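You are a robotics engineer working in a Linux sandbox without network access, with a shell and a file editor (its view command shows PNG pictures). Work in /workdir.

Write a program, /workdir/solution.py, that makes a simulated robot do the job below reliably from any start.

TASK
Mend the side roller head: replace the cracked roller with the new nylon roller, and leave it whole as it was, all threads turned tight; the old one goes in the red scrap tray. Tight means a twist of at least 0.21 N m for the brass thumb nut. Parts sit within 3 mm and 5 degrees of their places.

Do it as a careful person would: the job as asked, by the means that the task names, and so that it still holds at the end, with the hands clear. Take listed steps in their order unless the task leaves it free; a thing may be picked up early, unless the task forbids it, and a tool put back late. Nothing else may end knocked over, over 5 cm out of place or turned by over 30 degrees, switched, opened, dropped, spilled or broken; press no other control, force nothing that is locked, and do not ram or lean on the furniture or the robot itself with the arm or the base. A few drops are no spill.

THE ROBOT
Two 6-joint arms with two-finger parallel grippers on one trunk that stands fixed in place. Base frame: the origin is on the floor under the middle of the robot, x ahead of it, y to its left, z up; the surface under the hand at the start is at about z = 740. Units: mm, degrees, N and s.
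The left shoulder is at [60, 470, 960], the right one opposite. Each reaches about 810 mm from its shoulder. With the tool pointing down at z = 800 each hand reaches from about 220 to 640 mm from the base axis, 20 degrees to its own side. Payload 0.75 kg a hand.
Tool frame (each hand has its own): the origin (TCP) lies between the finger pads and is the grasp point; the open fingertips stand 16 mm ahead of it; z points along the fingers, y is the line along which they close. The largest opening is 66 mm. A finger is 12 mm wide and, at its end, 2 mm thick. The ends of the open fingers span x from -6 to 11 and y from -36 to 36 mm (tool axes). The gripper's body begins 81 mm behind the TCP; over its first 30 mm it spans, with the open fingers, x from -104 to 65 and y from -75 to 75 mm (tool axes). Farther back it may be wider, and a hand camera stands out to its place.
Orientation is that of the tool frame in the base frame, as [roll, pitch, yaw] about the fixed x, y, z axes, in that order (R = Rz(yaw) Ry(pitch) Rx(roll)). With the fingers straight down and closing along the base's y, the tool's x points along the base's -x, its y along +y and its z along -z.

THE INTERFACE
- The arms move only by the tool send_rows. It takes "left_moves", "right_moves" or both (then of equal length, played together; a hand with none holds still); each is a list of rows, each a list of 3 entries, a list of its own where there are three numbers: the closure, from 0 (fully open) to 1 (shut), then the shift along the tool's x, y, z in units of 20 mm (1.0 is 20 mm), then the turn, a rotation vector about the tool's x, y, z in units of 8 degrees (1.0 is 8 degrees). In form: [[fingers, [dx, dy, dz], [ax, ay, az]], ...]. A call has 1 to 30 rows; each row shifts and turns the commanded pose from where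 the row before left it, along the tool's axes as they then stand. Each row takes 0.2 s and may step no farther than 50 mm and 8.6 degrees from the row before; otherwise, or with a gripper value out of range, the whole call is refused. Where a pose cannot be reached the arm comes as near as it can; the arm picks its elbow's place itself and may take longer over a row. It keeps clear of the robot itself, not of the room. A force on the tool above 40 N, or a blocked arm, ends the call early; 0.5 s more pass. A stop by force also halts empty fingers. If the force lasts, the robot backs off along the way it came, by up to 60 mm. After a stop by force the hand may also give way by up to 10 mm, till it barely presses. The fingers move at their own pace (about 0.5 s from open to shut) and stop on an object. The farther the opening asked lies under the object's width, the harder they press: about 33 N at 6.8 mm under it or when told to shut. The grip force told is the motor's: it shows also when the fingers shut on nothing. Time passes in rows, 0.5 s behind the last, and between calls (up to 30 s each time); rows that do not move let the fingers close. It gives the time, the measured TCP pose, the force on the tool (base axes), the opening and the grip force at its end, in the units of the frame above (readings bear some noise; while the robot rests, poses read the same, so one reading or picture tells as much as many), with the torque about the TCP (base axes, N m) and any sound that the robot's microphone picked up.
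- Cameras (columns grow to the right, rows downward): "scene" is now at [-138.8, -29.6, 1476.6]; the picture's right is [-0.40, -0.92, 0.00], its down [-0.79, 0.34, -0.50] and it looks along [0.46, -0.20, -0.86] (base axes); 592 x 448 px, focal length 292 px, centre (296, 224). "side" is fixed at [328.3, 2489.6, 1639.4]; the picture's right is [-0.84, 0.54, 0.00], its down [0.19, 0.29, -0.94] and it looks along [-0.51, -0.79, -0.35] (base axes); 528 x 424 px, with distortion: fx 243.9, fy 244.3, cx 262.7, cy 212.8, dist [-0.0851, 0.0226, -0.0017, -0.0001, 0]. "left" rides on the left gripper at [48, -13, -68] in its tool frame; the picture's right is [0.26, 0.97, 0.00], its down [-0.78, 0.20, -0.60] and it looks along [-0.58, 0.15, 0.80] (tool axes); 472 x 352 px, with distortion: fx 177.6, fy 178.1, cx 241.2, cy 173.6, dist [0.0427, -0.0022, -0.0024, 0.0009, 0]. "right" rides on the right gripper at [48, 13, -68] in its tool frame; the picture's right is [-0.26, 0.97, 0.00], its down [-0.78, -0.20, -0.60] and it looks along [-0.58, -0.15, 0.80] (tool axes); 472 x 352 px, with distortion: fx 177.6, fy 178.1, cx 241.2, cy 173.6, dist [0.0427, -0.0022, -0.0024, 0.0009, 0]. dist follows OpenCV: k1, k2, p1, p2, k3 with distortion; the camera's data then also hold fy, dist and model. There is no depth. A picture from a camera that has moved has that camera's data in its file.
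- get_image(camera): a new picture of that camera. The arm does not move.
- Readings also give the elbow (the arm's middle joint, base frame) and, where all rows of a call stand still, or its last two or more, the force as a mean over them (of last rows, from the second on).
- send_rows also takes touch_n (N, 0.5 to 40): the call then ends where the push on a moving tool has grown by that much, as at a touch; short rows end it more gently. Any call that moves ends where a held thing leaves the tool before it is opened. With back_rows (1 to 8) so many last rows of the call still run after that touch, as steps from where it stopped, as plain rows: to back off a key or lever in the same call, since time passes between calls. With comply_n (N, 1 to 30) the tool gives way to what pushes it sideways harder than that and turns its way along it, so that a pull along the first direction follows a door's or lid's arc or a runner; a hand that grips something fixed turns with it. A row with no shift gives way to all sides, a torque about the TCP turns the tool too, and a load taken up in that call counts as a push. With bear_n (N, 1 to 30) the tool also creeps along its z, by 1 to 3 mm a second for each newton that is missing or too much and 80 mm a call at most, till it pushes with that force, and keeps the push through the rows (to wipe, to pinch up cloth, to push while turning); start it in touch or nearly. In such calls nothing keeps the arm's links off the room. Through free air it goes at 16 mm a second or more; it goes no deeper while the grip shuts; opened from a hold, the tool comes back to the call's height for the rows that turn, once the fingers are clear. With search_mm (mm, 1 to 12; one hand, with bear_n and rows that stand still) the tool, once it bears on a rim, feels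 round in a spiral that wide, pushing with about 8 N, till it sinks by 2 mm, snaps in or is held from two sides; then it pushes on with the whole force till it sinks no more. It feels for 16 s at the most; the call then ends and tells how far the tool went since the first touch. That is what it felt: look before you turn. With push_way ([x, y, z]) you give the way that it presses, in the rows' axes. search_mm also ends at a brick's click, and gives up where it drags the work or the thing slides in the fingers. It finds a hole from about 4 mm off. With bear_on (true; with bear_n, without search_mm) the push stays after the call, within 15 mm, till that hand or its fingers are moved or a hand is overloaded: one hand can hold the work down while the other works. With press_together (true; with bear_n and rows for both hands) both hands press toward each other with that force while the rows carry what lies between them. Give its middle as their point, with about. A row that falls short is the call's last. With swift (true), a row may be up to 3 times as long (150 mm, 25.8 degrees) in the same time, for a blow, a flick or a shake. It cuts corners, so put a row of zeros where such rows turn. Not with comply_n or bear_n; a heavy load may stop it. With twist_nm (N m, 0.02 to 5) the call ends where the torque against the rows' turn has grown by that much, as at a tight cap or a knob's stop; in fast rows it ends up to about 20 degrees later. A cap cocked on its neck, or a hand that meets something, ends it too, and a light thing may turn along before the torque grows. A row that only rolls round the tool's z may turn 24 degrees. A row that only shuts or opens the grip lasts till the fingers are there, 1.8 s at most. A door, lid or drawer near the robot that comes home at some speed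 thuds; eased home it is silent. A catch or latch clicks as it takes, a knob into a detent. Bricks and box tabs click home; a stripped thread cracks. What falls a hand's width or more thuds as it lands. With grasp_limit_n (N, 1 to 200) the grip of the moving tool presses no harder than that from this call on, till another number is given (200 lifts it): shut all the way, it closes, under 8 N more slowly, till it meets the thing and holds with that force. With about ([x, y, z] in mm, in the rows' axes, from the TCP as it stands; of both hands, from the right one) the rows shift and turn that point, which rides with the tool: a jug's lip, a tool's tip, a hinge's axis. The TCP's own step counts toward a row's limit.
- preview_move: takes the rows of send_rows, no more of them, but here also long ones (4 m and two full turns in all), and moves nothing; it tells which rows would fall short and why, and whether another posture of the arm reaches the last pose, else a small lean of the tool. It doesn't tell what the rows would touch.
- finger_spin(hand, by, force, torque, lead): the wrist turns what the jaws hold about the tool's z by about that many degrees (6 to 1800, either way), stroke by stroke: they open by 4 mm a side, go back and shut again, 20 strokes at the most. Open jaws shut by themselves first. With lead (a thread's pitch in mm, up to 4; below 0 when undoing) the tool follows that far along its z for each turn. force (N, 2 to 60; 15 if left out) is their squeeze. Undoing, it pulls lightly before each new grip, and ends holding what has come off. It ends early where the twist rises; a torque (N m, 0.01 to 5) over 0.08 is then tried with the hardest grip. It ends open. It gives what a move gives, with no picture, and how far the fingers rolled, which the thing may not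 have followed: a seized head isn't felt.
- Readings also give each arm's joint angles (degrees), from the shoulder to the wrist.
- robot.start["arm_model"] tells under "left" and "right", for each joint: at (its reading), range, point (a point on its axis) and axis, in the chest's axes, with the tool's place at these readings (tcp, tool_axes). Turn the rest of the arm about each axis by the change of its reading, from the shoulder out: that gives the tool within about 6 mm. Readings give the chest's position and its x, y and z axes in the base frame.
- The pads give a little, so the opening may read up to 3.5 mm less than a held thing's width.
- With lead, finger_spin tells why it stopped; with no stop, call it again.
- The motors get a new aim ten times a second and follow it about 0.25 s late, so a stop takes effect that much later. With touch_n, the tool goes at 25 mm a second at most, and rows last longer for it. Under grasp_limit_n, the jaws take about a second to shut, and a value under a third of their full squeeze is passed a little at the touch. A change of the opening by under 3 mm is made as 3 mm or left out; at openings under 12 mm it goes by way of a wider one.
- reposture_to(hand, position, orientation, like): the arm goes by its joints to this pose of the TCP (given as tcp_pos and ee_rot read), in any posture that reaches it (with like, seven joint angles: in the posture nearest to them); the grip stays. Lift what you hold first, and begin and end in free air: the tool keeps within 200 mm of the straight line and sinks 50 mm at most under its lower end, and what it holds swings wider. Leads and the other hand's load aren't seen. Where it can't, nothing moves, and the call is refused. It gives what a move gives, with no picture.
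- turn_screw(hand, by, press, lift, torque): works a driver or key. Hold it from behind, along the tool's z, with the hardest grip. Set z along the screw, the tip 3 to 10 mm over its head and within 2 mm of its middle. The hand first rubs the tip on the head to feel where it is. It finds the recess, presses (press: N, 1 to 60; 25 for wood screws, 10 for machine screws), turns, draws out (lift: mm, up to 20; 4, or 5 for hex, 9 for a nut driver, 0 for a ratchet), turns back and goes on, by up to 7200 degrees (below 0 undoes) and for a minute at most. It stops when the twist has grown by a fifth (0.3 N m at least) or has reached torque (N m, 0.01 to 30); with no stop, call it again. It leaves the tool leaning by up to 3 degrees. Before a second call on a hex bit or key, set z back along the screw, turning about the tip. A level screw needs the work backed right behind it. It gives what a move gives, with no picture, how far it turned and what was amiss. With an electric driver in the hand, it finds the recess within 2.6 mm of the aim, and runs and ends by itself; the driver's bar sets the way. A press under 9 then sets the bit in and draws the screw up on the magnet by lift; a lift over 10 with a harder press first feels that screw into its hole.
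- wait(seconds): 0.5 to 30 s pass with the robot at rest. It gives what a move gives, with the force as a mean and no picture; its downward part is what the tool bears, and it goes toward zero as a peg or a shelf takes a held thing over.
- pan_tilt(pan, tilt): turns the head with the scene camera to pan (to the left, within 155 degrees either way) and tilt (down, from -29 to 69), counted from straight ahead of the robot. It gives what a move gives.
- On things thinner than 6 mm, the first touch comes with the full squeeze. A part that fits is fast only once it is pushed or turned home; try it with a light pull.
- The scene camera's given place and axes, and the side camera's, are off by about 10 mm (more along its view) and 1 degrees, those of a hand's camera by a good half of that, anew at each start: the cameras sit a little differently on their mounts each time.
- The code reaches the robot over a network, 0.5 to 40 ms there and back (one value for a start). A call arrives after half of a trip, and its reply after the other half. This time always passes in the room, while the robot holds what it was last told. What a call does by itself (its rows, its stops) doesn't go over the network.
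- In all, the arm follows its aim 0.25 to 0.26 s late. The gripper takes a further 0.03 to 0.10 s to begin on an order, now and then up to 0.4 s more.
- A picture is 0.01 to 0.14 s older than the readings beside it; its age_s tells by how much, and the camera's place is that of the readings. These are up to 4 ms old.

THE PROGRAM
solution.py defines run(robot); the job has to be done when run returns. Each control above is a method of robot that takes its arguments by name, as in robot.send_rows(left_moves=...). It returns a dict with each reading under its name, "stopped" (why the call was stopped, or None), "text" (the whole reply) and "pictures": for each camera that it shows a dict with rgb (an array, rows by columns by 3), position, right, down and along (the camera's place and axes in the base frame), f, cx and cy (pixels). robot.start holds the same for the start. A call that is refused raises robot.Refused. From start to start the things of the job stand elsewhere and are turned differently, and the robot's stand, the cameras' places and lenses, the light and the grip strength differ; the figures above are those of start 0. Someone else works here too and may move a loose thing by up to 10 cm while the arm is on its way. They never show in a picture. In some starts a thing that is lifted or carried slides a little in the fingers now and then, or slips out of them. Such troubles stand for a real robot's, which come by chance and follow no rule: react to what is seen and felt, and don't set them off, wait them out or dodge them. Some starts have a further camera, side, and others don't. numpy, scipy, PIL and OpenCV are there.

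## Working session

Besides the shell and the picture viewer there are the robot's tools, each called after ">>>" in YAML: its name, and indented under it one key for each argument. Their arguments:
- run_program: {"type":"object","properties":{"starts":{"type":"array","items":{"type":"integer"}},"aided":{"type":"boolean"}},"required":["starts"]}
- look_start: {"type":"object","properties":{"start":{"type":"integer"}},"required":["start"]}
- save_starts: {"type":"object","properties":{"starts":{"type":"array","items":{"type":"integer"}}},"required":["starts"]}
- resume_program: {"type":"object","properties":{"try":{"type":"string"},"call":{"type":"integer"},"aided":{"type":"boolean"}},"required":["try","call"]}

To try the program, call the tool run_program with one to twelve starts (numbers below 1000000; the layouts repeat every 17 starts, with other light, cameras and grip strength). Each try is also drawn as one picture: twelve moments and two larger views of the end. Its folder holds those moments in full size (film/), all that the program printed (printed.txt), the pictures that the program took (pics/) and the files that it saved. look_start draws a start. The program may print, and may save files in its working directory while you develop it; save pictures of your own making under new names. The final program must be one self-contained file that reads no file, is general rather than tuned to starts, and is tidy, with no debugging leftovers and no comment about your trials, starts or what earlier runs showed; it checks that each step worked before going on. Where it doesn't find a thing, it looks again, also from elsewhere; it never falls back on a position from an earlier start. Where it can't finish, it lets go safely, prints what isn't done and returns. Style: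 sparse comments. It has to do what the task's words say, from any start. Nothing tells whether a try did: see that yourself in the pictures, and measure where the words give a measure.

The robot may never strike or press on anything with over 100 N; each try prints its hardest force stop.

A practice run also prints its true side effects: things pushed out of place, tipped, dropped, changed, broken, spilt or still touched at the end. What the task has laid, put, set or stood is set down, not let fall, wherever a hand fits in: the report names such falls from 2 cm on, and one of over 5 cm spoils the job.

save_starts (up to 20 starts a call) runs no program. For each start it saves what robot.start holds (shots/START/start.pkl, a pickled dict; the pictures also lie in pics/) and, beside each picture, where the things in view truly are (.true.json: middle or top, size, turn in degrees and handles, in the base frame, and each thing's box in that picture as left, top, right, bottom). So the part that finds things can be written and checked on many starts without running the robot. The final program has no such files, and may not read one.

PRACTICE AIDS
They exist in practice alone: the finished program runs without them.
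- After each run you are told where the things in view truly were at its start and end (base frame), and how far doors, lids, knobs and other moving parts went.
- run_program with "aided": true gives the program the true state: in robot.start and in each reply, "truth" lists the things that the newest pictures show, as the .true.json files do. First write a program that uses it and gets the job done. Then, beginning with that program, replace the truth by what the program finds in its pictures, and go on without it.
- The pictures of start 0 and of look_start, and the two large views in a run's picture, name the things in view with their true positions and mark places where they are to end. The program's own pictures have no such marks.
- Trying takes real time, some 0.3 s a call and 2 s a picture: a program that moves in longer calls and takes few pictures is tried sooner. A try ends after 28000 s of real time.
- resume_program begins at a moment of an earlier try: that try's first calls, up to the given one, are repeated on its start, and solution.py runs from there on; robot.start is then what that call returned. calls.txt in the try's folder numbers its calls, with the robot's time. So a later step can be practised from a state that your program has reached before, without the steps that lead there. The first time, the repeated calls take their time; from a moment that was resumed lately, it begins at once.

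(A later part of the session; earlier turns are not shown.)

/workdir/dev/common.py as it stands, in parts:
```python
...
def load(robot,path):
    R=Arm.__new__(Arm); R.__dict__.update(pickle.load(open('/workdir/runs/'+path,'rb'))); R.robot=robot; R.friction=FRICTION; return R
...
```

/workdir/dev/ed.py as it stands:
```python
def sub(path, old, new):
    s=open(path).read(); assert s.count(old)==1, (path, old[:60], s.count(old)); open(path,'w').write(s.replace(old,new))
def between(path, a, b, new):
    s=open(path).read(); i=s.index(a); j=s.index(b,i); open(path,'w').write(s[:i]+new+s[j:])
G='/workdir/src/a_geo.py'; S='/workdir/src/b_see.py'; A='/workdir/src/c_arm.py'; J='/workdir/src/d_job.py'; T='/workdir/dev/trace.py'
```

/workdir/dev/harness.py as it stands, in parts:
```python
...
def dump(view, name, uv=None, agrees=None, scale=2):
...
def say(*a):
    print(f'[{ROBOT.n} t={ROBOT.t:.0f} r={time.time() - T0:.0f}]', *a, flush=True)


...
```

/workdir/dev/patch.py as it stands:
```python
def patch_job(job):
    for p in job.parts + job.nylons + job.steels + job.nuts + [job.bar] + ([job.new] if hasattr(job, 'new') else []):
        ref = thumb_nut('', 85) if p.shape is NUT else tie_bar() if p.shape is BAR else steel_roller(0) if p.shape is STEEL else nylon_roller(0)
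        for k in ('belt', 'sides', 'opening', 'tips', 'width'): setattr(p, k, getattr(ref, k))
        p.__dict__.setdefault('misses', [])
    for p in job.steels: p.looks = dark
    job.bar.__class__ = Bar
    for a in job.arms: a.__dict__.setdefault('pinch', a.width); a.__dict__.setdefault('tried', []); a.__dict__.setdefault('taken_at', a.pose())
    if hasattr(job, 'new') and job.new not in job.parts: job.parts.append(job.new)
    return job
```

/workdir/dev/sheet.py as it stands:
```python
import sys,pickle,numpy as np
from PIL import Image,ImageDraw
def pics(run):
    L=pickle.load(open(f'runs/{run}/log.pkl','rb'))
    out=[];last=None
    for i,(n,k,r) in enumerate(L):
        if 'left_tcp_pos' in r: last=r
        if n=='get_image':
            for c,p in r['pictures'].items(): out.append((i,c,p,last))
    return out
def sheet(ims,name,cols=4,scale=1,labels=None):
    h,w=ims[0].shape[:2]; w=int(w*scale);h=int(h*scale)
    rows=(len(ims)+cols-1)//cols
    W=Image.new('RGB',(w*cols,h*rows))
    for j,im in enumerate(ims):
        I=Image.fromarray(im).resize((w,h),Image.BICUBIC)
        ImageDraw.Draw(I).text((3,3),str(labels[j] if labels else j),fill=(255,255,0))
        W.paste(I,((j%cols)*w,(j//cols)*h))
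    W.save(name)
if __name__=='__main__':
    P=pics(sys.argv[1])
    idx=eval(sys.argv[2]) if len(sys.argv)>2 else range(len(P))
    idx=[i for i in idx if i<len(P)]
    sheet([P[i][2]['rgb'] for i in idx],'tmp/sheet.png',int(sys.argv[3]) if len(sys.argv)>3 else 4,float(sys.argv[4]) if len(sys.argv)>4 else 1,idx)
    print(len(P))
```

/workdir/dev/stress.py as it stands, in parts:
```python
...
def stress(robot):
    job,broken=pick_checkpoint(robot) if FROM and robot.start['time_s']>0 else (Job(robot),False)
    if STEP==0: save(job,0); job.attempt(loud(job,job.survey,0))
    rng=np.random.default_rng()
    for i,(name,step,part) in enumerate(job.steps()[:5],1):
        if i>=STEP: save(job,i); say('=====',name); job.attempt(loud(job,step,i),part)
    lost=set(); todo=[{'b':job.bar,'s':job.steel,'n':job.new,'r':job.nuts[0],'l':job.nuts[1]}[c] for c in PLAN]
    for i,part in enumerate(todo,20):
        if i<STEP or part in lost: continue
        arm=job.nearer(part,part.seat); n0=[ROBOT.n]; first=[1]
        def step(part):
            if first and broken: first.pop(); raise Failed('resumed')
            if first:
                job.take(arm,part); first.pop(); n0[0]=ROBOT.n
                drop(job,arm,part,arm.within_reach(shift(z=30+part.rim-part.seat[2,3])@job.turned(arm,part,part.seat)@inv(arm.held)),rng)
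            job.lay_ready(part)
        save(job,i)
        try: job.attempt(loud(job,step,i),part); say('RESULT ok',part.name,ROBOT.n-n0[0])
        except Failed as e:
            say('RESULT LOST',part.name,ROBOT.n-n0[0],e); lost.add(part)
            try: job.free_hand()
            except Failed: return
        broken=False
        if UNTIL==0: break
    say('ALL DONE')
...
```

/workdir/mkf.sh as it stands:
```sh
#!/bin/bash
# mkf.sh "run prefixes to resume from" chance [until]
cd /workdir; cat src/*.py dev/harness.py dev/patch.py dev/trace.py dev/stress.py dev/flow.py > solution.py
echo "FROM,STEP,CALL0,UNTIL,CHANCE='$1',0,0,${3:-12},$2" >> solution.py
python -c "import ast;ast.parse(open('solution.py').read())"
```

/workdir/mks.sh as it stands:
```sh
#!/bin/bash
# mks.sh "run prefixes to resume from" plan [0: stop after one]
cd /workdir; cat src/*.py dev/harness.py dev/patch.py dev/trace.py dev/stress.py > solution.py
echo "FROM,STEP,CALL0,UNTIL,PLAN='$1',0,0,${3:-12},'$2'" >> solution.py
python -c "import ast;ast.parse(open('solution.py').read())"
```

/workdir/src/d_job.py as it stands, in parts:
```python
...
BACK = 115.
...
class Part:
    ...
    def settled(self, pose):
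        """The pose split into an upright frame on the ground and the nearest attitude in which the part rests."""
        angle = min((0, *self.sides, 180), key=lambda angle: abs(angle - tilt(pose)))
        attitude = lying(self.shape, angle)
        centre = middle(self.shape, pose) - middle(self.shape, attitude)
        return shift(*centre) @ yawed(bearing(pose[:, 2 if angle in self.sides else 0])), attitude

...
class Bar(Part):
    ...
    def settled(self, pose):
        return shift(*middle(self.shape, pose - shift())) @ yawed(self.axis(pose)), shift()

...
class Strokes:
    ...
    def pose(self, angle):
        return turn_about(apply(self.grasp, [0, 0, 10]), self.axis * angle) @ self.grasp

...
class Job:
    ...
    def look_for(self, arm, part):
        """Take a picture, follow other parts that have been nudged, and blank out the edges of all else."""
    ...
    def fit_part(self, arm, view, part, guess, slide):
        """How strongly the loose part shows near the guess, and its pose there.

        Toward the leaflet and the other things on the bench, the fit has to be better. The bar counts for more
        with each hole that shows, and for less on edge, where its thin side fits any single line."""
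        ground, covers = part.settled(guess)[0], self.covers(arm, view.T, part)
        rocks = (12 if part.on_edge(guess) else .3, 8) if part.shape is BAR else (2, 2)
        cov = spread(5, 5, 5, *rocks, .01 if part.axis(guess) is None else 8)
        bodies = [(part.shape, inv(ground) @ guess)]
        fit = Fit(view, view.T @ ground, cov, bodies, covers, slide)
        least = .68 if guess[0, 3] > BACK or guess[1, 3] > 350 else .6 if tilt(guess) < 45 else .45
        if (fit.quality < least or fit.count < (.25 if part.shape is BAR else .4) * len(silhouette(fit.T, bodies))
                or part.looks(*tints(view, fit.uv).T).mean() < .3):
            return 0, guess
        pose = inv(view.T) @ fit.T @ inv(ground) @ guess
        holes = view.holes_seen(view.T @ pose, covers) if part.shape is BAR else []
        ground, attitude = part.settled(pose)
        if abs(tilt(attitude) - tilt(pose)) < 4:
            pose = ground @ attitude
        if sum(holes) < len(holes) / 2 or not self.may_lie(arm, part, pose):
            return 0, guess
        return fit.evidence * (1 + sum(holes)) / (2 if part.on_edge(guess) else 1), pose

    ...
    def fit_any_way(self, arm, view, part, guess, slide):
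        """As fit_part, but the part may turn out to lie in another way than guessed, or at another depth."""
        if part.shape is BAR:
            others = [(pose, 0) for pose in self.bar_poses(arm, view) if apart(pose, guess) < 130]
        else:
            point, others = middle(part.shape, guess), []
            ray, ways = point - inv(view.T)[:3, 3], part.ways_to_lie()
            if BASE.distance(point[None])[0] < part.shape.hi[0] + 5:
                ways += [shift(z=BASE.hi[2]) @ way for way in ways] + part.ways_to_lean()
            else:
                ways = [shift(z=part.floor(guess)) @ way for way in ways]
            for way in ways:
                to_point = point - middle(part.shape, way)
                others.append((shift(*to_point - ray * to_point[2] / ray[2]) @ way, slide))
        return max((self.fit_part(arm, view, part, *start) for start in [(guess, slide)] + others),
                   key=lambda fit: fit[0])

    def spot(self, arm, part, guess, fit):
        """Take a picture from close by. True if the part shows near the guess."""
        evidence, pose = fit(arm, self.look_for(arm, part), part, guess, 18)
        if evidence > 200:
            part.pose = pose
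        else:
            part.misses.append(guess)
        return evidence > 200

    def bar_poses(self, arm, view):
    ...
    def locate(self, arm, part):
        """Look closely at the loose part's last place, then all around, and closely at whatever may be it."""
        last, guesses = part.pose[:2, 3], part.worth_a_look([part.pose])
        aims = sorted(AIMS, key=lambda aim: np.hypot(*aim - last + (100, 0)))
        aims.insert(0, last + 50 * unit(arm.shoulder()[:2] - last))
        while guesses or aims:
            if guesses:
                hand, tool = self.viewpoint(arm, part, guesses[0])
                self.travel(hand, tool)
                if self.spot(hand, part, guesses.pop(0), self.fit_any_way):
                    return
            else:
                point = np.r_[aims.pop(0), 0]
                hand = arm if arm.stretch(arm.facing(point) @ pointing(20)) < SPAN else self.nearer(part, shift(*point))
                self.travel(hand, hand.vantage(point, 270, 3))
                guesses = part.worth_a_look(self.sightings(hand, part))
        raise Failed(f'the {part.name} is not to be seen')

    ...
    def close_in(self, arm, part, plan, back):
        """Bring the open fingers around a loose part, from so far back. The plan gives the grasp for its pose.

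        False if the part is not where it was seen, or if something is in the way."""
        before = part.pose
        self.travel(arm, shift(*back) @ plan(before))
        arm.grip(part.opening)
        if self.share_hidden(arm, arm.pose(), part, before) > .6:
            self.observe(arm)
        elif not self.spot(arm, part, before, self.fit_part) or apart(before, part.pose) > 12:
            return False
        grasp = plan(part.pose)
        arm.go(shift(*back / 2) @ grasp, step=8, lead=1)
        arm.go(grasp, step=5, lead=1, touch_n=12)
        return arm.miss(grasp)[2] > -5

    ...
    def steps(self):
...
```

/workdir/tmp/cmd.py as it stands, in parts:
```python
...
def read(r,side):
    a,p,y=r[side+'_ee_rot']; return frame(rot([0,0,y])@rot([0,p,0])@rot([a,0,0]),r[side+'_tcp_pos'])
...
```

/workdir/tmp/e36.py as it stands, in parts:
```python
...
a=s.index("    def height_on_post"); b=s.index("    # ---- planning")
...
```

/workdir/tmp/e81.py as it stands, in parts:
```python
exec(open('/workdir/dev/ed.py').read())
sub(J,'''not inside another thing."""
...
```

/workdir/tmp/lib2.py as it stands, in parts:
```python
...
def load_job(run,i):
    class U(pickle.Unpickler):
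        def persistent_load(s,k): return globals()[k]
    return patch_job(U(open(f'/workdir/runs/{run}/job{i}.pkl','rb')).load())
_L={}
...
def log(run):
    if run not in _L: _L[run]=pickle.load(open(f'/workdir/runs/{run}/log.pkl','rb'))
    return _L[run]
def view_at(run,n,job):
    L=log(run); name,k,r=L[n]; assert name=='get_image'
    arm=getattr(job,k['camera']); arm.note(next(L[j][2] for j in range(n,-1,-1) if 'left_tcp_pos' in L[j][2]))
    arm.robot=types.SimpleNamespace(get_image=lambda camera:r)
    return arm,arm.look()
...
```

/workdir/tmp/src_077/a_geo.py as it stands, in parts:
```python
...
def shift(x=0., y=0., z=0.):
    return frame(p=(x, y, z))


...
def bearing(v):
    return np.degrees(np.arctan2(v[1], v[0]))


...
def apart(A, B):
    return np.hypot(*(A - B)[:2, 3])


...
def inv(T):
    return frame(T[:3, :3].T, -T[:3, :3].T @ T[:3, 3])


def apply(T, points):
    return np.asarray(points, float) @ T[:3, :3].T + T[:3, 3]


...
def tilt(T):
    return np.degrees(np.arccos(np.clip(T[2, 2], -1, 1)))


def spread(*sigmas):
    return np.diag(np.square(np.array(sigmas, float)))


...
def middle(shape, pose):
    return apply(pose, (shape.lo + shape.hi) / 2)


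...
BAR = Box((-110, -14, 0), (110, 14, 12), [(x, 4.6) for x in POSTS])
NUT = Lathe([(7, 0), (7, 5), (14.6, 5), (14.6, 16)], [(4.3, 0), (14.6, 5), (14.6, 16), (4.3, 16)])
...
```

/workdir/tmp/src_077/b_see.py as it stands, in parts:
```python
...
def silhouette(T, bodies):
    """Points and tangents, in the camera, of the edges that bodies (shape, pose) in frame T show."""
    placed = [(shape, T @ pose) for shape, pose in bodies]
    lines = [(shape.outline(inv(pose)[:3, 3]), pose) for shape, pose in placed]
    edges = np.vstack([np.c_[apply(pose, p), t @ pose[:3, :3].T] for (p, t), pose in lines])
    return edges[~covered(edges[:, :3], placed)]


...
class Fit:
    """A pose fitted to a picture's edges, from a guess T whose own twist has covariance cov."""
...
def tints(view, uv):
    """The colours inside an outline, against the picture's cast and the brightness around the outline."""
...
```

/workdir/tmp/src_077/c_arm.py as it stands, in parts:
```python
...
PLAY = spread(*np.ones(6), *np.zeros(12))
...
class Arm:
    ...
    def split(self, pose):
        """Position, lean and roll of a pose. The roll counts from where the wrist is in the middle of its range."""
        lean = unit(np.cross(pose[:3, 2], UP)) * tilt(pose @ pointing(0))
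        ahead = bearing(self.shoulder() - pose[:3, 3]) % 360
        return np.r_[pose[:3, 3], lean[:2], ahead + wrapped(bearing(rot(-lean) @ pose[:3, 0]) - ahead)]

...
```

View /workdir/tmp/sheet.png

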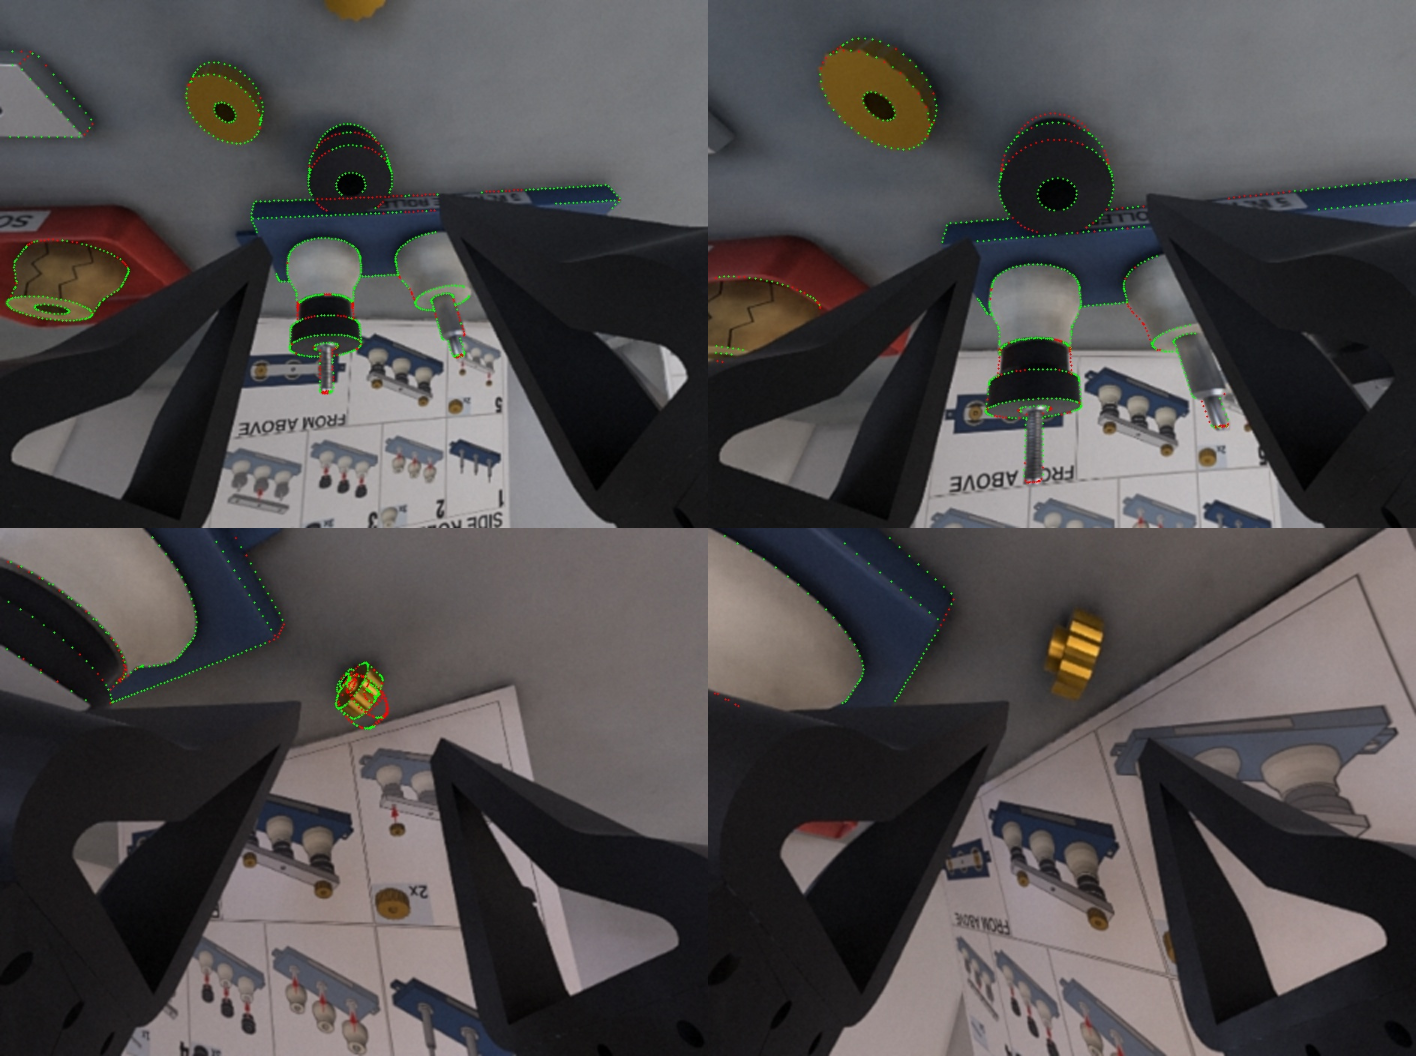

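```bash
cd /workdir; cat > tmp/w90.py <<'E'
exec(open('/workdir/tmp/lib2.py').read())
run='077_start90'
for n in (271,274,276,279,342):
    job=load_job(run,'8_328'); part=job.steel
    arm,view=view_at(run,n,job); arm.load=None
    arm.cov=arm.cov+PLAY
    view=job.look_for(arm,part); guess=part.pose
    ground,covers=part.settled(guess)[0],job.covers(arm,view.T,part)
    bodies=[(part.shape,inv(ground)@guess)]
    fit=Fit(view,view.T@ground,spread(5,5,5,2,2,.01),bodies,covers,18)
    t=tints(view,fit.uv)
    print(n,view.anchored,'q',round(fit.quality,2),'n',fit.count,len(silhouette(fit.T,bodies)),'ev',round(fit.evidence),'looks',part.looks(*t.T).mean().round(2),np.median(t,0),job.fit_part(arm,view,part,guess,18)[0])
run='077_start94'
for n in (108,111,113,116,243,245,248):
    job=load_job(run,'2_139'); part=job.nuts[1]
    arm,view=view_at(run,n,job); arm.load=None
    arm.cov=arm.cov+PLAY
    view=job.look_for(arm,part); guess=part.pose
    t=log(run)[n][2]['truth']; t=t if isinstance(t,list) else t['things']
    e,p=job.fit_any_way(arm,view,part,guess,18)
    print(n,view.anchored,'guess',guess[:3,3].round(),round(bearing(guess[:,2])),'any',round(e),middle(NUT,p).round(),round(tilt(p)),round(bearing(p[:,2])),[(apply(inv(arm.head),a['centre']).round(),a['yaw']) for a in t if 'nut' in a['name'] and a['tilt']>5])
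E
python tmp/w90.py
```

```text
271 True q 0.72 n 138 165 ev 1278 looks 1.0 [0.44 0.44 0.48] 1277.8042
274 True q 0.59 n 143 159 ev 878 looks 1.0 [0.4  0.42 0.44] 0
276 True q 0.73 n 139 165 ev 1450 looks 1.0 [0.45 0.45 0.48] 1449.7262
279 True q 0.6 n 144 159 ev 851 looks 1.0 [0.41 0.42 0.44] 0
342 True q 0.64 n 137 157 ev 1024 looks 1.0 [0.41 0.42 0.44] 1024.3296
108 True guess [ 84. 167.  17.] -54 any 1495 [ 81. 157.  17.] 90 27 [(array([ 88., 163.,  17.]), 117.0)]
111 True guess [ 84. 167.  17.] -54 any 1457 [ 81. 157.  16.] 90 28 [(array([ 88., 163.,  17.]), 117.0)]
113 True guess [ 84. 167.  17.] -54 any 1631 [ 89. 161.  17.] 90 -54 [(array([ 88., 163.,  17.]), 117.0)]
116 True guess [ 84. 167.  17.] -54 any 1500 [ 82. 157.  16.] 90 29 [(array([ 88., 163.,  17.]), 117.0)]
243 True guess [ 84. 167.  17.] -54 any 1563 [ 81. 157.  16.] 90 29 [(array([ 88., 163.,  17.]), 117.0)]
245 True guess [ 84. 167.  17.] -54 any 1566 [ 81. 157.  17.] 90 27 [(array([ 88., 163.,  17.]), 117.0)]
248 True guess [ 84. 167.  17.] -54 any 1654 [ 83. 155.  16.] 90 27 [(array([ 88., 163.,  17.]), 117.0)]
```

```bash
cd /workdir; cat dev/bench.py; cat dev/cmp.py; nproc; ls runs/073_start150 | head; ls runs/073_start150/pics | wc -l
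```

```text
import sys,os
os.environ['OMP_NUM_THREADS']=os.environ['OPENBLAS_NUM_THREADS']='1'
src,out=sys.argv[1:3]
exec(open('/workdir/tmp/lib2.py').read().replace('/workdir/src/','/workdir/'+src+'/'))
cv2.setNumThreads(1)
cases=pickle.load(open('/workdir/tmp/cases.pkl','rb')); res={}
pick=eval(sys.argv[3]) if len(sys.argv)>3 else range(len(cases))
for i in pick:
    run,cp,n,k,p,t=cases[i]
    if run not in _L: _L.clear()
    job=load_job(run,cp); arm,_=view_at(run,n,job); part=job.parts[k]; part.on_head=False
    for a in job.arms: a.load=None
    t0=time.process_time(); S=job.sightings(arm,part)
    res[i]=([np.linalg.norm(middle(part.shape,s)-p) for s in S],time.process_time()-t0,[(middle(part.shape,s),tilt(s)) for s in S])
    pickle.dump(res,open(f'/workdir/tmp/{out}.pkl','wb'))
import pickle,sys,numpy as np
cases=pickle.load(open('/workdir/tmp/cases.pkl','rb')); R=[]
for a in sys.argv[1:]:
    r={}
    for f in a.split('+'): r.update(pickle.load(open(f'/workdir/tmp/{f}.pkl','rb')))
    R.append(r)
both=sorted(set.intersection(*map(set,R))); name={4:'steel',7:'nut',8:'nut',9:'new'}
rank=lambda e:next((j for j,d in enumerate(e[0]) if d<30),9)
for kind in ('steel','nut','new'):
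    I=[i for i in both if name[cases[i][3]]==kind]
    print(kind,len(I),*[f'| first {sum(rank(r[i])==0 for i in I)} top3 {sum(rank(r[i])<3 for i in I)} false {sum(sum(d>=30 for d in r[i][0][:3]) for i in I)} t {np.mean([r[i][1] for i in I] or [0]):.1f}' for r in R])
for i in both:
    k=[rank(r[i]) for r in R]
    if k[-1]>2 or (k[0]>2): print(i,cases[i][0],cases[i][2],name[cases[i][3]],cases[i][4].round(),cases[i][5],k)
2
calls.txt
film
film.png
pics
printed.txt
solution.py
228
```

```bash
cd /workdir; python - <<'E'
import re,glob,collections,numpy as np
Q=collections.defaultdict(list)
for f in sorted(glob.glob('runs/0[4-7]*/out.txt')):
    for l in open(f):
        m=re.search(r'spot [LR] ([a-z ]+) \[.*?\] (fit_part|fit_any_way) -> (True|False) (\[.*?\]) tilt(\d+) TRUE(.*?)part q([\d.]+) n(\d+)',l)
        if m and 'steel' in m[1] and m[5]=='0':
            Q[m[2],m[3]].append(f)
print({k:len(v) for k,v in Q.items()})
E
grep -h "spot . steel roller.*fit_part -> False" runs/0[4-7]*/out.txt | cut -c1-330 | sed -E 's/x\[[^]]*\]//g' | head -40
```

```text
{('fit_any_way', 'True'): 144, ('fit_part', 'True'): 90, ('fit_part', 'False'): 10, ('fit_any_way', 'False'): 220}
[204 t=376 r=351]  spot R steel roller [-153.9  -41.8   -0. ] fit_part -> False [-153.9  -41.8   -0. ] tilt0 TRUE [-80.   8.  15.]t0 part q0.01 n157 
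[215 t=409 r=389]  spot R steel roller [-80.8  12.4  -0.8] fit_part -> False [-80.8  12.4  -0.8] tilt0 TRUE [-80.   8.  15.]t0 part q0.60 n157 
[179 t=365 r=351]    spot R steel roller [-10.2  69.6  80.7] fit_part -> False [-10.2  69.6  80.7] tilt77 TRUE [-202.  -16.   16.]t0 part q0.29 n149 
[560 t=1288 r=1316]    spot L steel roller [-172.9  287.5   19.1] fit_part -> False [-172.9  287.5   19.1] tilt77 TRUE [-196.  268.   24.]t72 part q0.42 n190 
[542 t=1186 r=1031]    spot R steel roller [-14.9 -92.7 117.5] fit_part -> False [-14.9 -92.7 117.5] tilt180 TRUE [-169.   -2.   12.]t0 part q0.30 n181 
[589 t=1299 r=1177]    spot R steel roller [-13.9 -92.4 117.7] fit_part -> False [-13.9 -92.4 117.7] tilt180 TRUE [-170.   -2.   12.]t0 part q0.36 n183 
[633 t=1472 r=1369]    spot L steel roller [-70.1  16.4  14. ] fit_part -> False [-70.1  16.4  14. ] tilt71 TRUE [-169.   -9.   15.]t0 part q0.16 n181 
[770 t=2002 r=1914]    spot R steel roller [-69.2  12.2  12.2] fit_part -> False [-69.2  12.2  12.2] tilt72 TRUE [-170.   -2.   12.]t0 part q0.11 n184 
[777 t=2021 r=1926]    spot L steel roller [-69.9  22.   14.3] fit_part -> False [-69.9  22.   14.3] tilt77 TRUE [-171.   -9.   15.]t0 part q0.21 n147 
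[785 t=2044 r=1939]    spot L steel roller [-68.8  18.   10.1] fit_part -> False [-68.8  18.   10.1] tilt77 TRUE [-170.   -9.   15.]t0 part q0.28 n135 
[585 t=1356 r=1209]    spot L steel roller [-90.8 -14.5  22.9] fit_part -> False [-90.8 -14.5  22.9] tilt77 TRUE [-183.   11.   23.]t72 part q0.29 n173 
[592 t=1376 r=1221]    spot L steel roller [-91.6  -7.7  27.8] fit_part -> False [-91.6  -7.7  27.8] tilt77 TRUE [-183.   11.   23.]t72 part q0.31 n178 
[599 t=1397 r=1233]    spot L steel roller [-91.4  -9.2  26.6] fit_part -> False [-91.4  -9.2  26.6] tilt77 TRUE [-183.   11.   23.]t72 part q0.26 n194 
[606 t=1418 r=1244]    spot L steel roller [-91.4  -8.9  26.8] fit_part -> False [-91.4  -8.9  26.8] tilt77 TRUE [-183.   11.   23.]t72 part q0.29 n180 
[613 t=1438 r=1255]    spot L steel roller [-91.6  -9.3  27. ] fit_part -> False [-91.6  -9.3  27. ] tilt77 TRUE [-183.   11.   23.]t72 part q0.23 n178 
[620 t=1459 r=1267]    spot L steel roller [-91.7  -9.4  27.1] fit_part -> False [-91.7  -9.4  27.1] tilt77 TRUE [-183.   11.   23.]t72 part q0.30 n179 
[627 t=1480 r=1278]    spot L steel roller [-91.5  -9.4  27.2] fit_part -> False [-91.5  -9.4  27.2] tilt77 TRUE [-183.   11.   23.]t72 part q0.29 n194 
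[634 t=1500 r=1289]    spot L steel roller [-91.3  -8.7  26.6] fit_part -> False [-91.3  -8.7  26.6] tilt77 TRUE [-183.   11.   23.]t72 part q0.25 n182 
[645 t=1525 r=1302]    spot L steel roller [-91.2  -8.9  26.8] fit_part -> False [-91.2  -8.9  26.8] tilt77 TRUE [-183.   11.   23.]t72 part q0.28 n180 
[652 t=1546 r=1313]    spot L steel roller [-91.6 -10.3  26.6] fit_part -> False [-91.6 -10.3  26.6] tilt77 TRUE [-183.   11.   23.]t72 part q0.31 n177 
[659 t=1566 r=1323]    spot L steel roller [-91.8 -10.   27.6] fit_part -> False [-91.8 -10.   27.6] tilt77 TRUE [-183.   11.   23.]t72 part q0.29 n182 
[666 t=1587 r=1333]    spot L steel roller [-91.9 -11.   27.3] fit_part -> False [-91.9 -11.   27.3] tilt77 TRUE [-183.   11.   23.]t72 part q0.27 n193 
[673 t=1608 r=1344]    spot L steel roller [-91.4  -9.9  26. ] fit_part -> False [-91.4  -9.9  26. ] tilt77 TRUE [-183.   11.   23.]t72 part q0.22 n178 
[762 t=1823 r=1448]    spot L steel roller [-89.7   1.   26.1] fit_part -> False [-89.7   1.   26.1] tilt77 TRUE [-183.   11.   22.]t72 part q0.31 n193 
[768 t=1840 r=1456]    spot R steel roller [-90.1  -5.2  24. ] fit_part -> False [-90.1  -5.2  24. ] tilt77 TRUE [-175.   11.   22.]t72 part q0.15 n182 
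[774 t=1856 r=1464]    spot L steel roller [-90.7  -6.3  24.9] fit_part -> False [-90.7  -6.3  24.9] tilt77 TRUE [-183.   11.   22.]t72 part q0.29 n177 
[784 t=1876 r=1474]    spot R steel roller [-90.7  -7.1  24.7] fit_part -> False [-90.7  -7.1  24.7] tilt77 TRUE [-175.   11.   22.]t72 part q0.14 n184 
[790 t=1892 r=1482]    spot L steel roller [-91.2  -3.2  28.2] fit_part -> False [-91.2  -3.2  28.2] tilt77 TRUE [-183.   11.   22.]t72 part q0.29 n193 
[797 t=1913 r=1492]    spot L steel roller [-91.1  -7.5  27. ] fit_part -> False [-91.1  -7.5  27. ] tilt77 TRUE [-183.   11.   22.]t72 part q0.23 n183 
[804 t=1933 r=1502]    spot L steel roller [-91.   -3.6  28.7] fit_part -> False [-91.   -3.6  28.7] tilt77 TRUE [-183.   11.   22.]t72 part q0.25 n182 
[811 t=1953 r=1512]    spot L steel roller [-90.9  -7.2  26.8] fit_part -> False [-90.9  -7.2  26.8] tilt77 TRUE [-183.   11.   22.]t72 part q0.27 n194 
[818 t=1974 r=1522]    spot L steel roller [-90.9  -7.8  25.7] fit_part -> False [-90.9  -7.8  25.7] tilt77 TRUE [-183.   11.   22.]t72 part q0.32 n177 
[825 t=1994 r=1532]    spot L steel roller [-91.5  -5.3  28.7] fit_part -> False [-91.5  -5.3  28.7] tilt77 TRUE [-183.   11.   22.]t72 part q0.33 n185 
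[832 t=2014 r=1542]    spot L steel roller [-91.3  -7.9  27.5] fit_part -> False [-91.3  -7.9  27.5] tilt77 TRUE [-183.   11.   22.]t72 part q0.28 n185 
[843 t=2039 r=1555]    spot L steel roller [-91.4  -8.6  27. ] fit_part -> False [-91.4  -8.6  27. ] tilt77 TRUE [-183.   11.   22.]t72 part q0.32 n181 
[850 t=2060 r=1565]    spot L steel roller [-91.6  -9.6  26.9] fit_part -> False [-91.6  -9.6  26.9] tilt77 TRUE [-183.   11.   22.]t72 part q0.28 n174 
[893 t=2172 r=1620]    spot L steel roller [-89.6   0.9  24.9] fit_part -> False [-89.6   0.9  24.9] tilt77 TRUE [-183.   11.   22.]t72 part q0.27 n177 
[236 t=411 r=376]   spot R steel roller [-152.8   80.9    1. ] fit_part -> False [-152.8   80.9    1. ] tilt0 TRUE [-87. 156.  13.]t0 part q0.00 n154 
[237 t=453 r=449]   spot R steel roller [-156.6  -40.8    1. ] fit_part -> False [-156.6  -40.8    1. ] tilt0 TRUE [-242.  -68.   15.]t0 part q0.00 n154 
[223 t=427 r=397]   spot R steel roller [-122.8  -39.3   -0.1] fit_part -> False [-122.8  -39.3   -0.1] tilt0 TRUE [-111.   36.   15.]t0 part q0.05 n155 
```

```bash
cd /workdir; cat > tmp/qs.py <<'E'
import os
os.environ['OMP_NUM_THREADS']=os.environ['OPENBLAS_NUM_THREADS']='1'
exec(open('/workdir/tmp/lib2.py').read())
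import re,collections
out=collections.defaultdict(list)
for f in sorted(glob.glob('/workdir/runs/0[4-7]*/out.txt'))[int(sys.argv[1])::2]:
    run=f.split('/')[-2]; cp=None; _L.clear()
    if not os.path.exists(f[:-7]+'log.pkl'): continue
    for l in open(f):
        m=re.search(r'checkpoint (\S+) call',l)
        if m: cp=m[1]
        m=re.search(r'^\[(\d+) .*spot [LR] ([a-z ]+) \[.*?\] (fit_part|fit_any_way) -> (True|False) \[(.*?)\] tilt(\d+) ',l)
        if not m or m[6]!='0' or cp in (None,'0') or m[4]=='False' and 'steel' not in m[2]: continue
        try:
            job=load_job(run,cp); part=next(p for p in [job.steel,job.new,job.old,job.bar]+job.nuts if p.name==m[2])
            if part.shape is BAR: continue
            n=int(m[1]); arm,view=view_at(run,n,job); arm.load=None; part.on_head=False
            guess=part.pose=shift(*map(float,m[5].split())); arm.cov=arm.cov+PLAY
            view=job.look_for(arm,part)
            if not view.anchored: continue
            ground,covers=part.settled(guess)[0],job.covers(arm,view.T,part)
            fit=Fit(view,view.T@ground,spread(5,5,5,2,2,.01),[(part.shape,inv(ground)@guess)],covers,18)
            out[m[2].split()[-1] if 'nut' in m[2] else m[2],m[3],m[4]].append((round(fit.quality,2),run,n))
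        except Exception as e: pass
pickle.dump(dict(out),open(f'/workdir/tmp/qs{sys.argv[1]}.pkl','wb'))
E
timeout 560 python tmp/qs.py 0 & timeout 560 python tmp/qs.py 1; wait; python - <<'E'
import pickle,collections,numpy as np
o=collections.defaultdict(list)
for i in (0,1):
    for k,v in pickle.load(open(f'/workdir/tmp/qs{i}.pkl','rb')).items(): o[k]+=v
for k,v in sorted(o.items()):
    q=np.sort([a[0] for a in v]); print(k,len(q),'low',q[:10] if k[2]=='True' else '', 'high' ,q[-10:] if k[2]=='False' else '','median',np.median(q))
E
```

```text
('cracked roller', 'fit_any_way', 'True') 18 low [0.85 0.85 0.87 0.87 0.88 0.88 0.89 0.9  0.91 0.91] high  median 0.91
('new nylon roller', 'fit_any_way', 'True') 143 low [0.85 0.88 0.88 0.9  0.9  0.9  0.9  0.91 0.91 0.92] high  median 0.96
('new nylon roller', 'fit_part', 'True') 70 low [0.84 0.86 0.87 0.87 0.87 0.89 0.9  0.9  0.9  0.9 ] high  median 0.95
('nut', 'fit_any_way', 'True') 164 low [0.69 0.78 0.8  0.82 0.84 0.84 0.85 0.85 0.85 0.85] high  median 0.92
('nut', 'fit_part', 'True') 104 low [0.77 0.79 0.79 0.8  0.81 0.82 0.82 0.83 0.83 0.83] high  median 0.91
('steel roller', 'fit_any_way', 'False') 186 low  high [0.33 0.34 0.37 0.37 0.39 0.56 0.61 0.66 0.71 0.72] median 0.02
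('steel roller', 'fit_any_way', 'True') 124 low [0.69 0.7  0.7  0.72 0.73 0.73 0.73 0.73 0.73 0.74] high  median 0.8
('steel roller', 'fit_part', 'False') 8 low  high [0.   0.   0.01 0.03 0.03 0.26 0.59 0.6 ] median 0.03
('steel roller', 'fit_part', 'True') 69 low [0.64 0.65 0.68 0.69 0.69 0.7  0.7  0.72 0.72 0.72] high  median 0.84
```

```bash
cd /workdir; cat > tmp/e82.py <<'E'
exec(open('/workdir/dev/ed.py').read())
sub(J,'''        Toward the leaflet and the other things on the bench, the fit has to be better. The bar counts for more
        with each hole that shows, and for less on edge, where its thin side fits any single line."""''',
'''        Toward the leaflet and the other things on the bench, the fit has to be better; it may be worse for a part
        that is dark or has fallen over. The bar counts for more with each hole that shows, and for less on edge,
        where its thin side fits any single line."""''')
sub(J,'''        least = .68 if guess[0, 3] > BACK or guess[1, 3] > 350 else .6 if tilt(guess) < 45 else .45
''','''        least = .68 if guess[0, 3] > BACK or guess[1, 3] > 350 else .45 if tilt(guess) > 45 or part.looks is dark else .6
''')
sub(J,'''        """As fit_part, but the part may turn out to lie in another way than guessed, or at another depth."""''',
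'''        """As fit_part, but the part may turn out to lie in another way than guessed, or at another depth.

        On its side it looks much alike at several headings, so there the one last seen is favoured."""''')
sub(J,'''        return max((self.fit_part(arm, view, part, *start) for start in [(guess, slide)] + others),
                   key=lambda fit: fit[0])
''','''        evidence, pose = self.fit_part(arm, view, part, guess, slide)
        fits = [(evidence * (1.2 if guess is part.pose and tilt(guess) > 45 else 1), pose)]
        return max(fits + [self.fit_part(arm, view, part, *start) for start in others], key=lambda fit: fit[0])
''')
sub(J,'''        elif not self.spot(arm, part, before, self.fit_part) or apart(before, part.pose) > 12:
            return False
''','''        elif not self.spot(arm, part, before, self.fit_part):
            self.spot(arm, part, before, self.fit_any_way)
            return False
        if apart(before, part.pose) > 12:
            return False
''')
E
python tmp/e82.py; awk 'length>120' src/*.py; grep -n "def close_in" -A22 src/d_job.py; grep -n "^111 \|^110 " runs/077_start94/calls.txt;  grep -n "checkpoint" runs/077_start94/out.txt | head -5; sed -n '/if BORROW/,$p' dev/trace.py
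```

```text
        least = .68 if guess[0, 3] > BACK or guess[1, 3] > 350 else .45 if tilt(guess) > 45 or part.looks is dark else .6
728:    def close_in(self, arm, part, plan, back):
729-        """Bring the open fingers around a loose part, from so far back. The plan gives the grasp for its pose.
730-
731-        False if the part is not where it was seen, or if something is in the way."""
732-        before = part.pose
733-        self.travel(arm, shift(*back) @ plan(before))
734-        arm.grip(part.opening)
735-        if self.share_hidden(arm, arm.pose(), part, before) > .6:
736-            self.observe(arm)
737-        elif not self.spot(arm, part, before, self.fit_part):
738-            self.spot(arm, part, before, self.fit_any_way)
739-            return False
740-        if apart(before, part.pose) > 12:
741-            return False
742-        grasp = plan(part.pose)
743-        arm.go(shift(*back / 2) @ grasp, step=8, lead=1)
744-        arm.go(grasp, step=5, lead=1, touch_n=12)
745-        return arm.miss(grasp)[2] > -5
746-
747-    def pick_up(self, arm, part, grip):
748-        """True if the loose part comes up in the fingers."""
749-        if not (self.close_in(arm, part, lambda pose: self.grasp_for(arm, part, pose, grip), 40 * UP)
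750-                and self.clasp(arm, part)):
110:110 238.4 s send_rows
111:111 238.5 s get_image
1:[0 t=0 r=0] ===== checkpoint 0 call 0
11:[26 t=31 r=28] ===== checkpoint 1 call 26
34:[51 t=93 r=108] ===== checkpoint 2 call 51
52:[83 t=172 r=163] ===== checkpoint 2_83 call 83
109:[139 t=483 r=848] ===== checkpoint 2_139 call 139
    if BORROW.get(round(st['time_s'])):
        path,STEP,fix=BORROW[round(st['time_s'])]; job=restore(path); fix(job); say('borrowing',path); return job,True
    for d in dirs:
        out=open(d+'/out.txt').read()
        for n,t in re.findall(r'\[(\d+) t=(\d+).*left the tool',out):
            if abs(float(t)-st['time_s'])<1.5:
                L=pickle.load(open(d+'/log.pkl','rb')); n=int(n)
                if far(L[n][2])>6: continue
                STEP=max(int(i) for i,c in re.findall(r'checkpoint (\d+) call (\d+)',out) if int(c)<n); FROM=os.path.basename(d); CALL0=n
                job=restore(f'{FROM}/job{STEP}.pkl'); side=next(k for k in L[n][1] if k.endswith('_moves'))[:-6]
                arm=job.active=getattr(job,side); arm.closure=L[n][1][side+'_moves'][-1][0]; part=job.steps()[STEP-1][2]
                if 'stroke' not in next((l for l in out.splitlines() if l.startswith(f'[{n} ') and 'RAISED' in l),'stroke'):
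                    arm.load,arm.held,part.on_head=part,inv(part.grasp(tilt(arm.pose()@pointing(0)))),False
                say('resuming at a slip',FROM,STEP,n,part.name,state(arm)); return job,True
    raise RuntimeError('no checkpoint')
def body(robot):
    job,broken=pick_checkpoint(robot) if FROM and robot.start['time_s']>0 else (Job(robot),False)
    if STEP==0: save(job,0); job.attempt(loud(job,job.survey,0))
    for i,(name,step,part) in enumerate(job.steps(),1):
        if i<STEP or i>=UNTIL: continue
        if broken:
            def step(*parts,real=step,first=[1]):
                if first: first.pop(); raise Failed('resumed')
                real(*parts)
        else: save(job,i)
        say('=====',name); job.attempt(loud(job,step,i),part); broken=False
    save(job,UNTIL)
    if UNTIL>=12: job.attempt(job.withdraw); say('ALL DONE')
def run(robot): wrap(robot,body)
```

```bash
cd /workdir; cat > tmp/e83.py <<'E'
exec(open('/workdir/dev/ed.py').read())
sub(J,'''        least = .68 if guess[0, 3] > BACK or guess[1, 3] > 350 else .45 if tilt(guess) > 45 or part.looks is dark else .6
''','''        faint = tilt(guess) > 45 or part.looks is dark
        least = .68 if guess[0, 3] > BACK or guess[1, 3] > 350 else .45 if faint else .6
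''')
sub(J,'''            part.pose = pose
        else:
            part.misses.append(guess)
        return evidence > 200
''','''            part.pose = pose
        return evidence > 200
''')
sub(J,'''                if self.spot(hand, part, guesses.pop(0), self.fit_any_way):
                    return
''','''                if self.spot(hand, part, guesses[0], self.fit_any_way):
                    return
                part.misses.append(guesses.pop(0))
''')
sub(J,'''            self.spot(arm, part, before, self.fit_any_way)
            return False
''','''            part.misses.append(before)
            self.spot(arm, part, before, self.fit_any_way)
            return False
''')
E
python tmp/e83.py; awk 'length>120' src/*.py; ./mkf.sh "077_start94" 0 3
```

```text
(no output)
```

>>> resume_program:
  try: "077_start94"
  call: 139
  aided: true

```text
start 94: the program ran to its end; ended at 589 s after 59 calls; force stops 0; side effects: none; picture: runs/080_start94/film.png
truly, at the start (base frame, mm): nylon roller middle [450.0, 65.0, 784.0], turned -90.0 degrees; steel roller middle [450.0, 65.0, 818.0], turned -90.0 degrees; nylon roller middle [483.0, 229.0, 760.0], turned -70.0 degrees; steel roller middle [450.0, -20.0, 818.0], turned -90.0 degrees; nylon roller middle [450.0, -105.0, 784.0], turned -90.0 degrees; steel roller middle [450.0, -105.0, 818.0], turned -90.0 degrees; tie bar middle [450.0, -20.0, 839.0], turned -90.0 degrees; brass thumb nut middle [450.0, 65.0, 853.0], turned -90.0 degrees; brass thumb nut middle [450.0, -105.0, 853.0], turned -90.0 degrees; cracked roller middle [450.0, -20.0, 784.0], turned -90.0 degrees; former scrap top [465.0, -295.0, 744.0], turned -90.0 degrees; red scrap tray middle [465.0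, -295.0, 755.0], turned -90.0 degrees
truly, at the end (base frame, mm): nylon roller middle [450.0, 65.0, 784.0], turned -90.0 degrees; steel roller middle [450.0, 65.0, 818.0], turned -90.0 degrees; nylon roller middle [299.0, 78.0, 760.0], turned -103.0 degrees; steel roller middle [450.0, -20.0, 818.0], turned -90.0 degrees; nylon roller middle [450.0, -105.0, 784.0], turned -90.0 degrees; steel roller middle [450.0, -105.0, 818.0], turned -90.0 degrees; tie bar middle [450.0, -20.0, 839.0], turned -90.0 degrees; brass thumb nut middle [342.0, 180.0, 748.0], turned -81.0 degrees; brass thumb nut middle [450.0, -105.0, 853.0], turned -90.0 degrees; cracked roller middle [450.0, -20.0, 784.0], turned -90.0 degrees; former scrap top [465.0, -295.0, 744.0], turned -90.0 degrees; hose spigot middle [433.0, 386.0, 765.0], turned -90.0 degrees; red scrap tray middle [465.0, -295.0, 755.0], turned -90.0 degrees; black thumb nut middle [510.0, 386.0, 756.0], turned 90.0 degrees; black thumb nut middle [510.0, 458.0, 756.0], turned 90.0 degrees; float ball middle [573.0, 458.0, 769.0], turned 90.0 degrees
```

```bash
cd /workdir; grep -E "spot|sight|any_|shove|pick_up|pose_on|FAILED|RESULT" runs/080_start94/out.txt | cut -c1-170 | head -40; sed -i 's/if abs(float(t)-st\[.time_s.\])<6:/if abs(float(t)-st["time_s"])<6:/' dev/trace.py; ./mkf.sh "077_start90" 0 9
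```

```text
[0 t=483 r=241] FAILED TRY: resumed
[7 t=493 r=246] pose_on_post L view left thumb nut -> None part q0.34 n107 x[ 0.3  1.2 -0.7 -0.9 -1.   0. ] | part q0.33 n99 x[-1.1 -0.5 -0.9  3.3  1.6 -0. ] | part q0.32
[9 t=495 r=248] pose_on_post L view left thumb nut -> None part q0.34 n109 x[-0.4 -0.8 -0.3  0.1  0.2 -0. ] | part q0.30 n99 x[-0.1  0.2 -0.7 -0.2 -1.7  0. ] | part q0.30
[11 t=499 r=250]  spot L left thumb nut [ 83.9 166.9  16.9] fit_any_way -> True [ 73.8 153.5  16.8] tilt90 TRUE [ 88. 163.  17.]t90 part q0.79 n107 x[-8.2  1.  -0.1 -0.  
[11 t=499 r=251]  any_grip left thumb nut L -> None 
[11 t=499 r=251]   any_hold left thumb nut -> (L (0 297.17 -15)) 
[14 t=507 r=257]    spot L left thumb nut [ 73.8 153.5  16.8] fit_part -> True [ 75.5 151.4  16.4] tilt90 TRUE [ 88. 163.  17.]t90 part q0.90 n114 x[ 0.3 -2.7 -0.3  0.1  
[20 t=518 r=265]  shove left thumb nut -> None
[22 t=524 r=269]  spot L left thumb nut [ 57.6 203.1  16.4] fit_any_way -> True [ 50.1 219.   15.5] tilt90 TRUE [ 62. 229.  17.]t90 part q0.81 n106 x[ 0.5 17.5 -0.9 -0.7 
[22 t=524 r=269]  any_grip left thumb nut L -> (L (59.02 15 0)) 
[25 t=529 r=272]    spot L left thumb nut [ 50.1 219.   15.5] fit_part -> True [ 49.  217.9  17.7] tilt90 TRUE [ 62. 229.  17.]t90 part q0.86 n107 x[-1.3 -0.5  2.2  0.  -
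[30 t=534 r=276]  pick_up L left thumb nut (59.02 15 0) -> True tcp[ 55.6 222.4  50.3] w28.3 load[ 47.5 218.4  38.8] tilt[-101.2   14.8] F[1.9, -1.7, -2.9] tw-0.01
[38 t=548 r=288]  spot L left thumb nut [-108.   206.7   16.2] fit_any_way -> True [-107.   206.4   16.9] tilt90 TRUE [-99. 202.  17.]t90 part q0.86 n107 x[ 0.4  1.   0.5
[38 t=548 r=288]  any_grip left thumb nut L -> (L (-50.94 -21 0)) 
[41 t=553 r=291]    spot L left thumb nut [-107.   206.4   16.9] fit_part -> True [-106.1  205.    16.8] tilt90 TRUE [-99. 202.  17.]t90 part q0.98 n126 x[-0.5  0.6 -0.8 
[46 t=558 r=294]  pick_up L left thumb nut (-50.94 -21 0) -> True tcp[-107.9  192.6   52.4] w28.3 load[-106.9  207.8   43. ] tilt[ 86.3 -18.9] F[0.1, -0.3, -3.3] tw0.08
[54 t=581 r=323]  spot L left thumb nut [-109.2  201.6    5. ] fit_any_way -> True [-109.1  201.3    1. ] tilt0 TRUE [-101.  205.   10.]t0 part q0.95 n98 x[-0.6  3.4 -0.6
[54 t=581 r=323] RESULT ok take off the left thumb nut 54
```

>>> resume_program:
  try: "077_start90"
  call: 260
  aided: true

```text
start 90: the program ran to its end; ended at 584 s after 43 calls; force stops 0; side effects: none; picture: runs/081_start90/film.png
truly, at the start (base frame, mm): nylon roller middle [450.0, -85.0, 784.0], turned -90.0 degrees; steel roller middle [450.0, -85.0, 818.0], turned -90.0 degrees; nylon roller middle [338.0, 68.0, 760.0], turned -166.0 degrees; steel roller middle [450.0, -170.0, 818.0], turned -90.0 degrees; nylon roller middle [450.0, -255.0, 784.0], turned -90.0 degrees; steel roller middle [450.0, -255.0, 818.0], turned -90.0 degrees; tie bar middle [450.0, -170.0, 839.0], turned -90.0 degrees; brass thumb nut middle [450.0, -255.0, 853.0], turned -90.0 degrees; cracked roller middle [450.0, -170.0, 784.0], turned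 -90.0 degrees; former scrap top [465.0, -445.0, 744.0], turned -90.0 degrees; red scrap tray middle [465.0, -445.0, 755.0], turned -90.0 degrees; hose spigot middle [433.0, 236.0, 765.0], turned -90.0 degrees; black thumb nut middle [510.0, 236.0, 756.0], turned 90.0 degrees; drain plug middle [443.0, 308.0, 765.0], turned -90.0 degrees; black thumb nut middle [510.0, 308.0, 756.0], turned 90.0 degrees
truly, at the end (base frame, mm): nylon roller middle [450.0, -85.0, 784.0], turned -91.0 degrees; steel roller middle [450.0, -85.0, 818.0], turned -91.0 degrees; nylon roller middle [450.0, -170.0, 784.0], turned -156.0 degrees; steel roller middle [450.0, -170.0, 818.0], turned 113.0 degrees; nylon roller middle [450.0, -255.0, 784.0], turned -90.0 degrees; steel roller middle [450.0, -255.0, 818.0], turned -90.0 degrees; tie bar middle [342.0, -469.0, 746.0], turned 90.0 degrees; brass thumb nut middle [341.0, -290.0, 748.0], turned -156.0 degrees; brass thumb nut middle [295.0, -232.0, 748.0], turned -175.0 degrees; cracked roller middle [464.0, -446.0, 764.0], turned -133.0 degrees; drain plug middle [443.0, 308.0, 765.0], turned -90.0 degrees; hose spigot middle [433.0, 236.0, 765.0], turned -90.0 degrees; red scrap tray middle [465.0, -445.0, 755.0], turned -90.0 degrees; black thumb nut middle [510.0, 308.0, 756.0], turned 90.0 degrees; black thumb nut middle [510.0, 236.0, 756.0], turned 90.0 degrees; filter lid middle [590.0, 540.0, 803.0], turned -90.0 degrees
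```

```bash
cd /workdir; python - <<'E'
s=open('dev/stress.py').read()
s=s.replace("say('RESULT ok',part.name,ROBOT.n-n0[0])","say('RESULT ok',part.name,ROBOT.n-n0[0],'heading',round(bearing(part.pose[:,0])),[(a['yaw'],a['tilt']) for a in (ROBOT.truth if isinstance(ROBOT.truth,list) else ROBOT.truth['things']) if 'bar' in a['name']])")
s=s.replace("job.steps()[:5],1):","job.steps()[:4 if set(PLAN)=={'b'} else 5],1):")
open('dev/stress.py','w').write(s)
E
./mks.sh "" bbbb; cp -r src tmp/src_082
```

```text
(no output)
```

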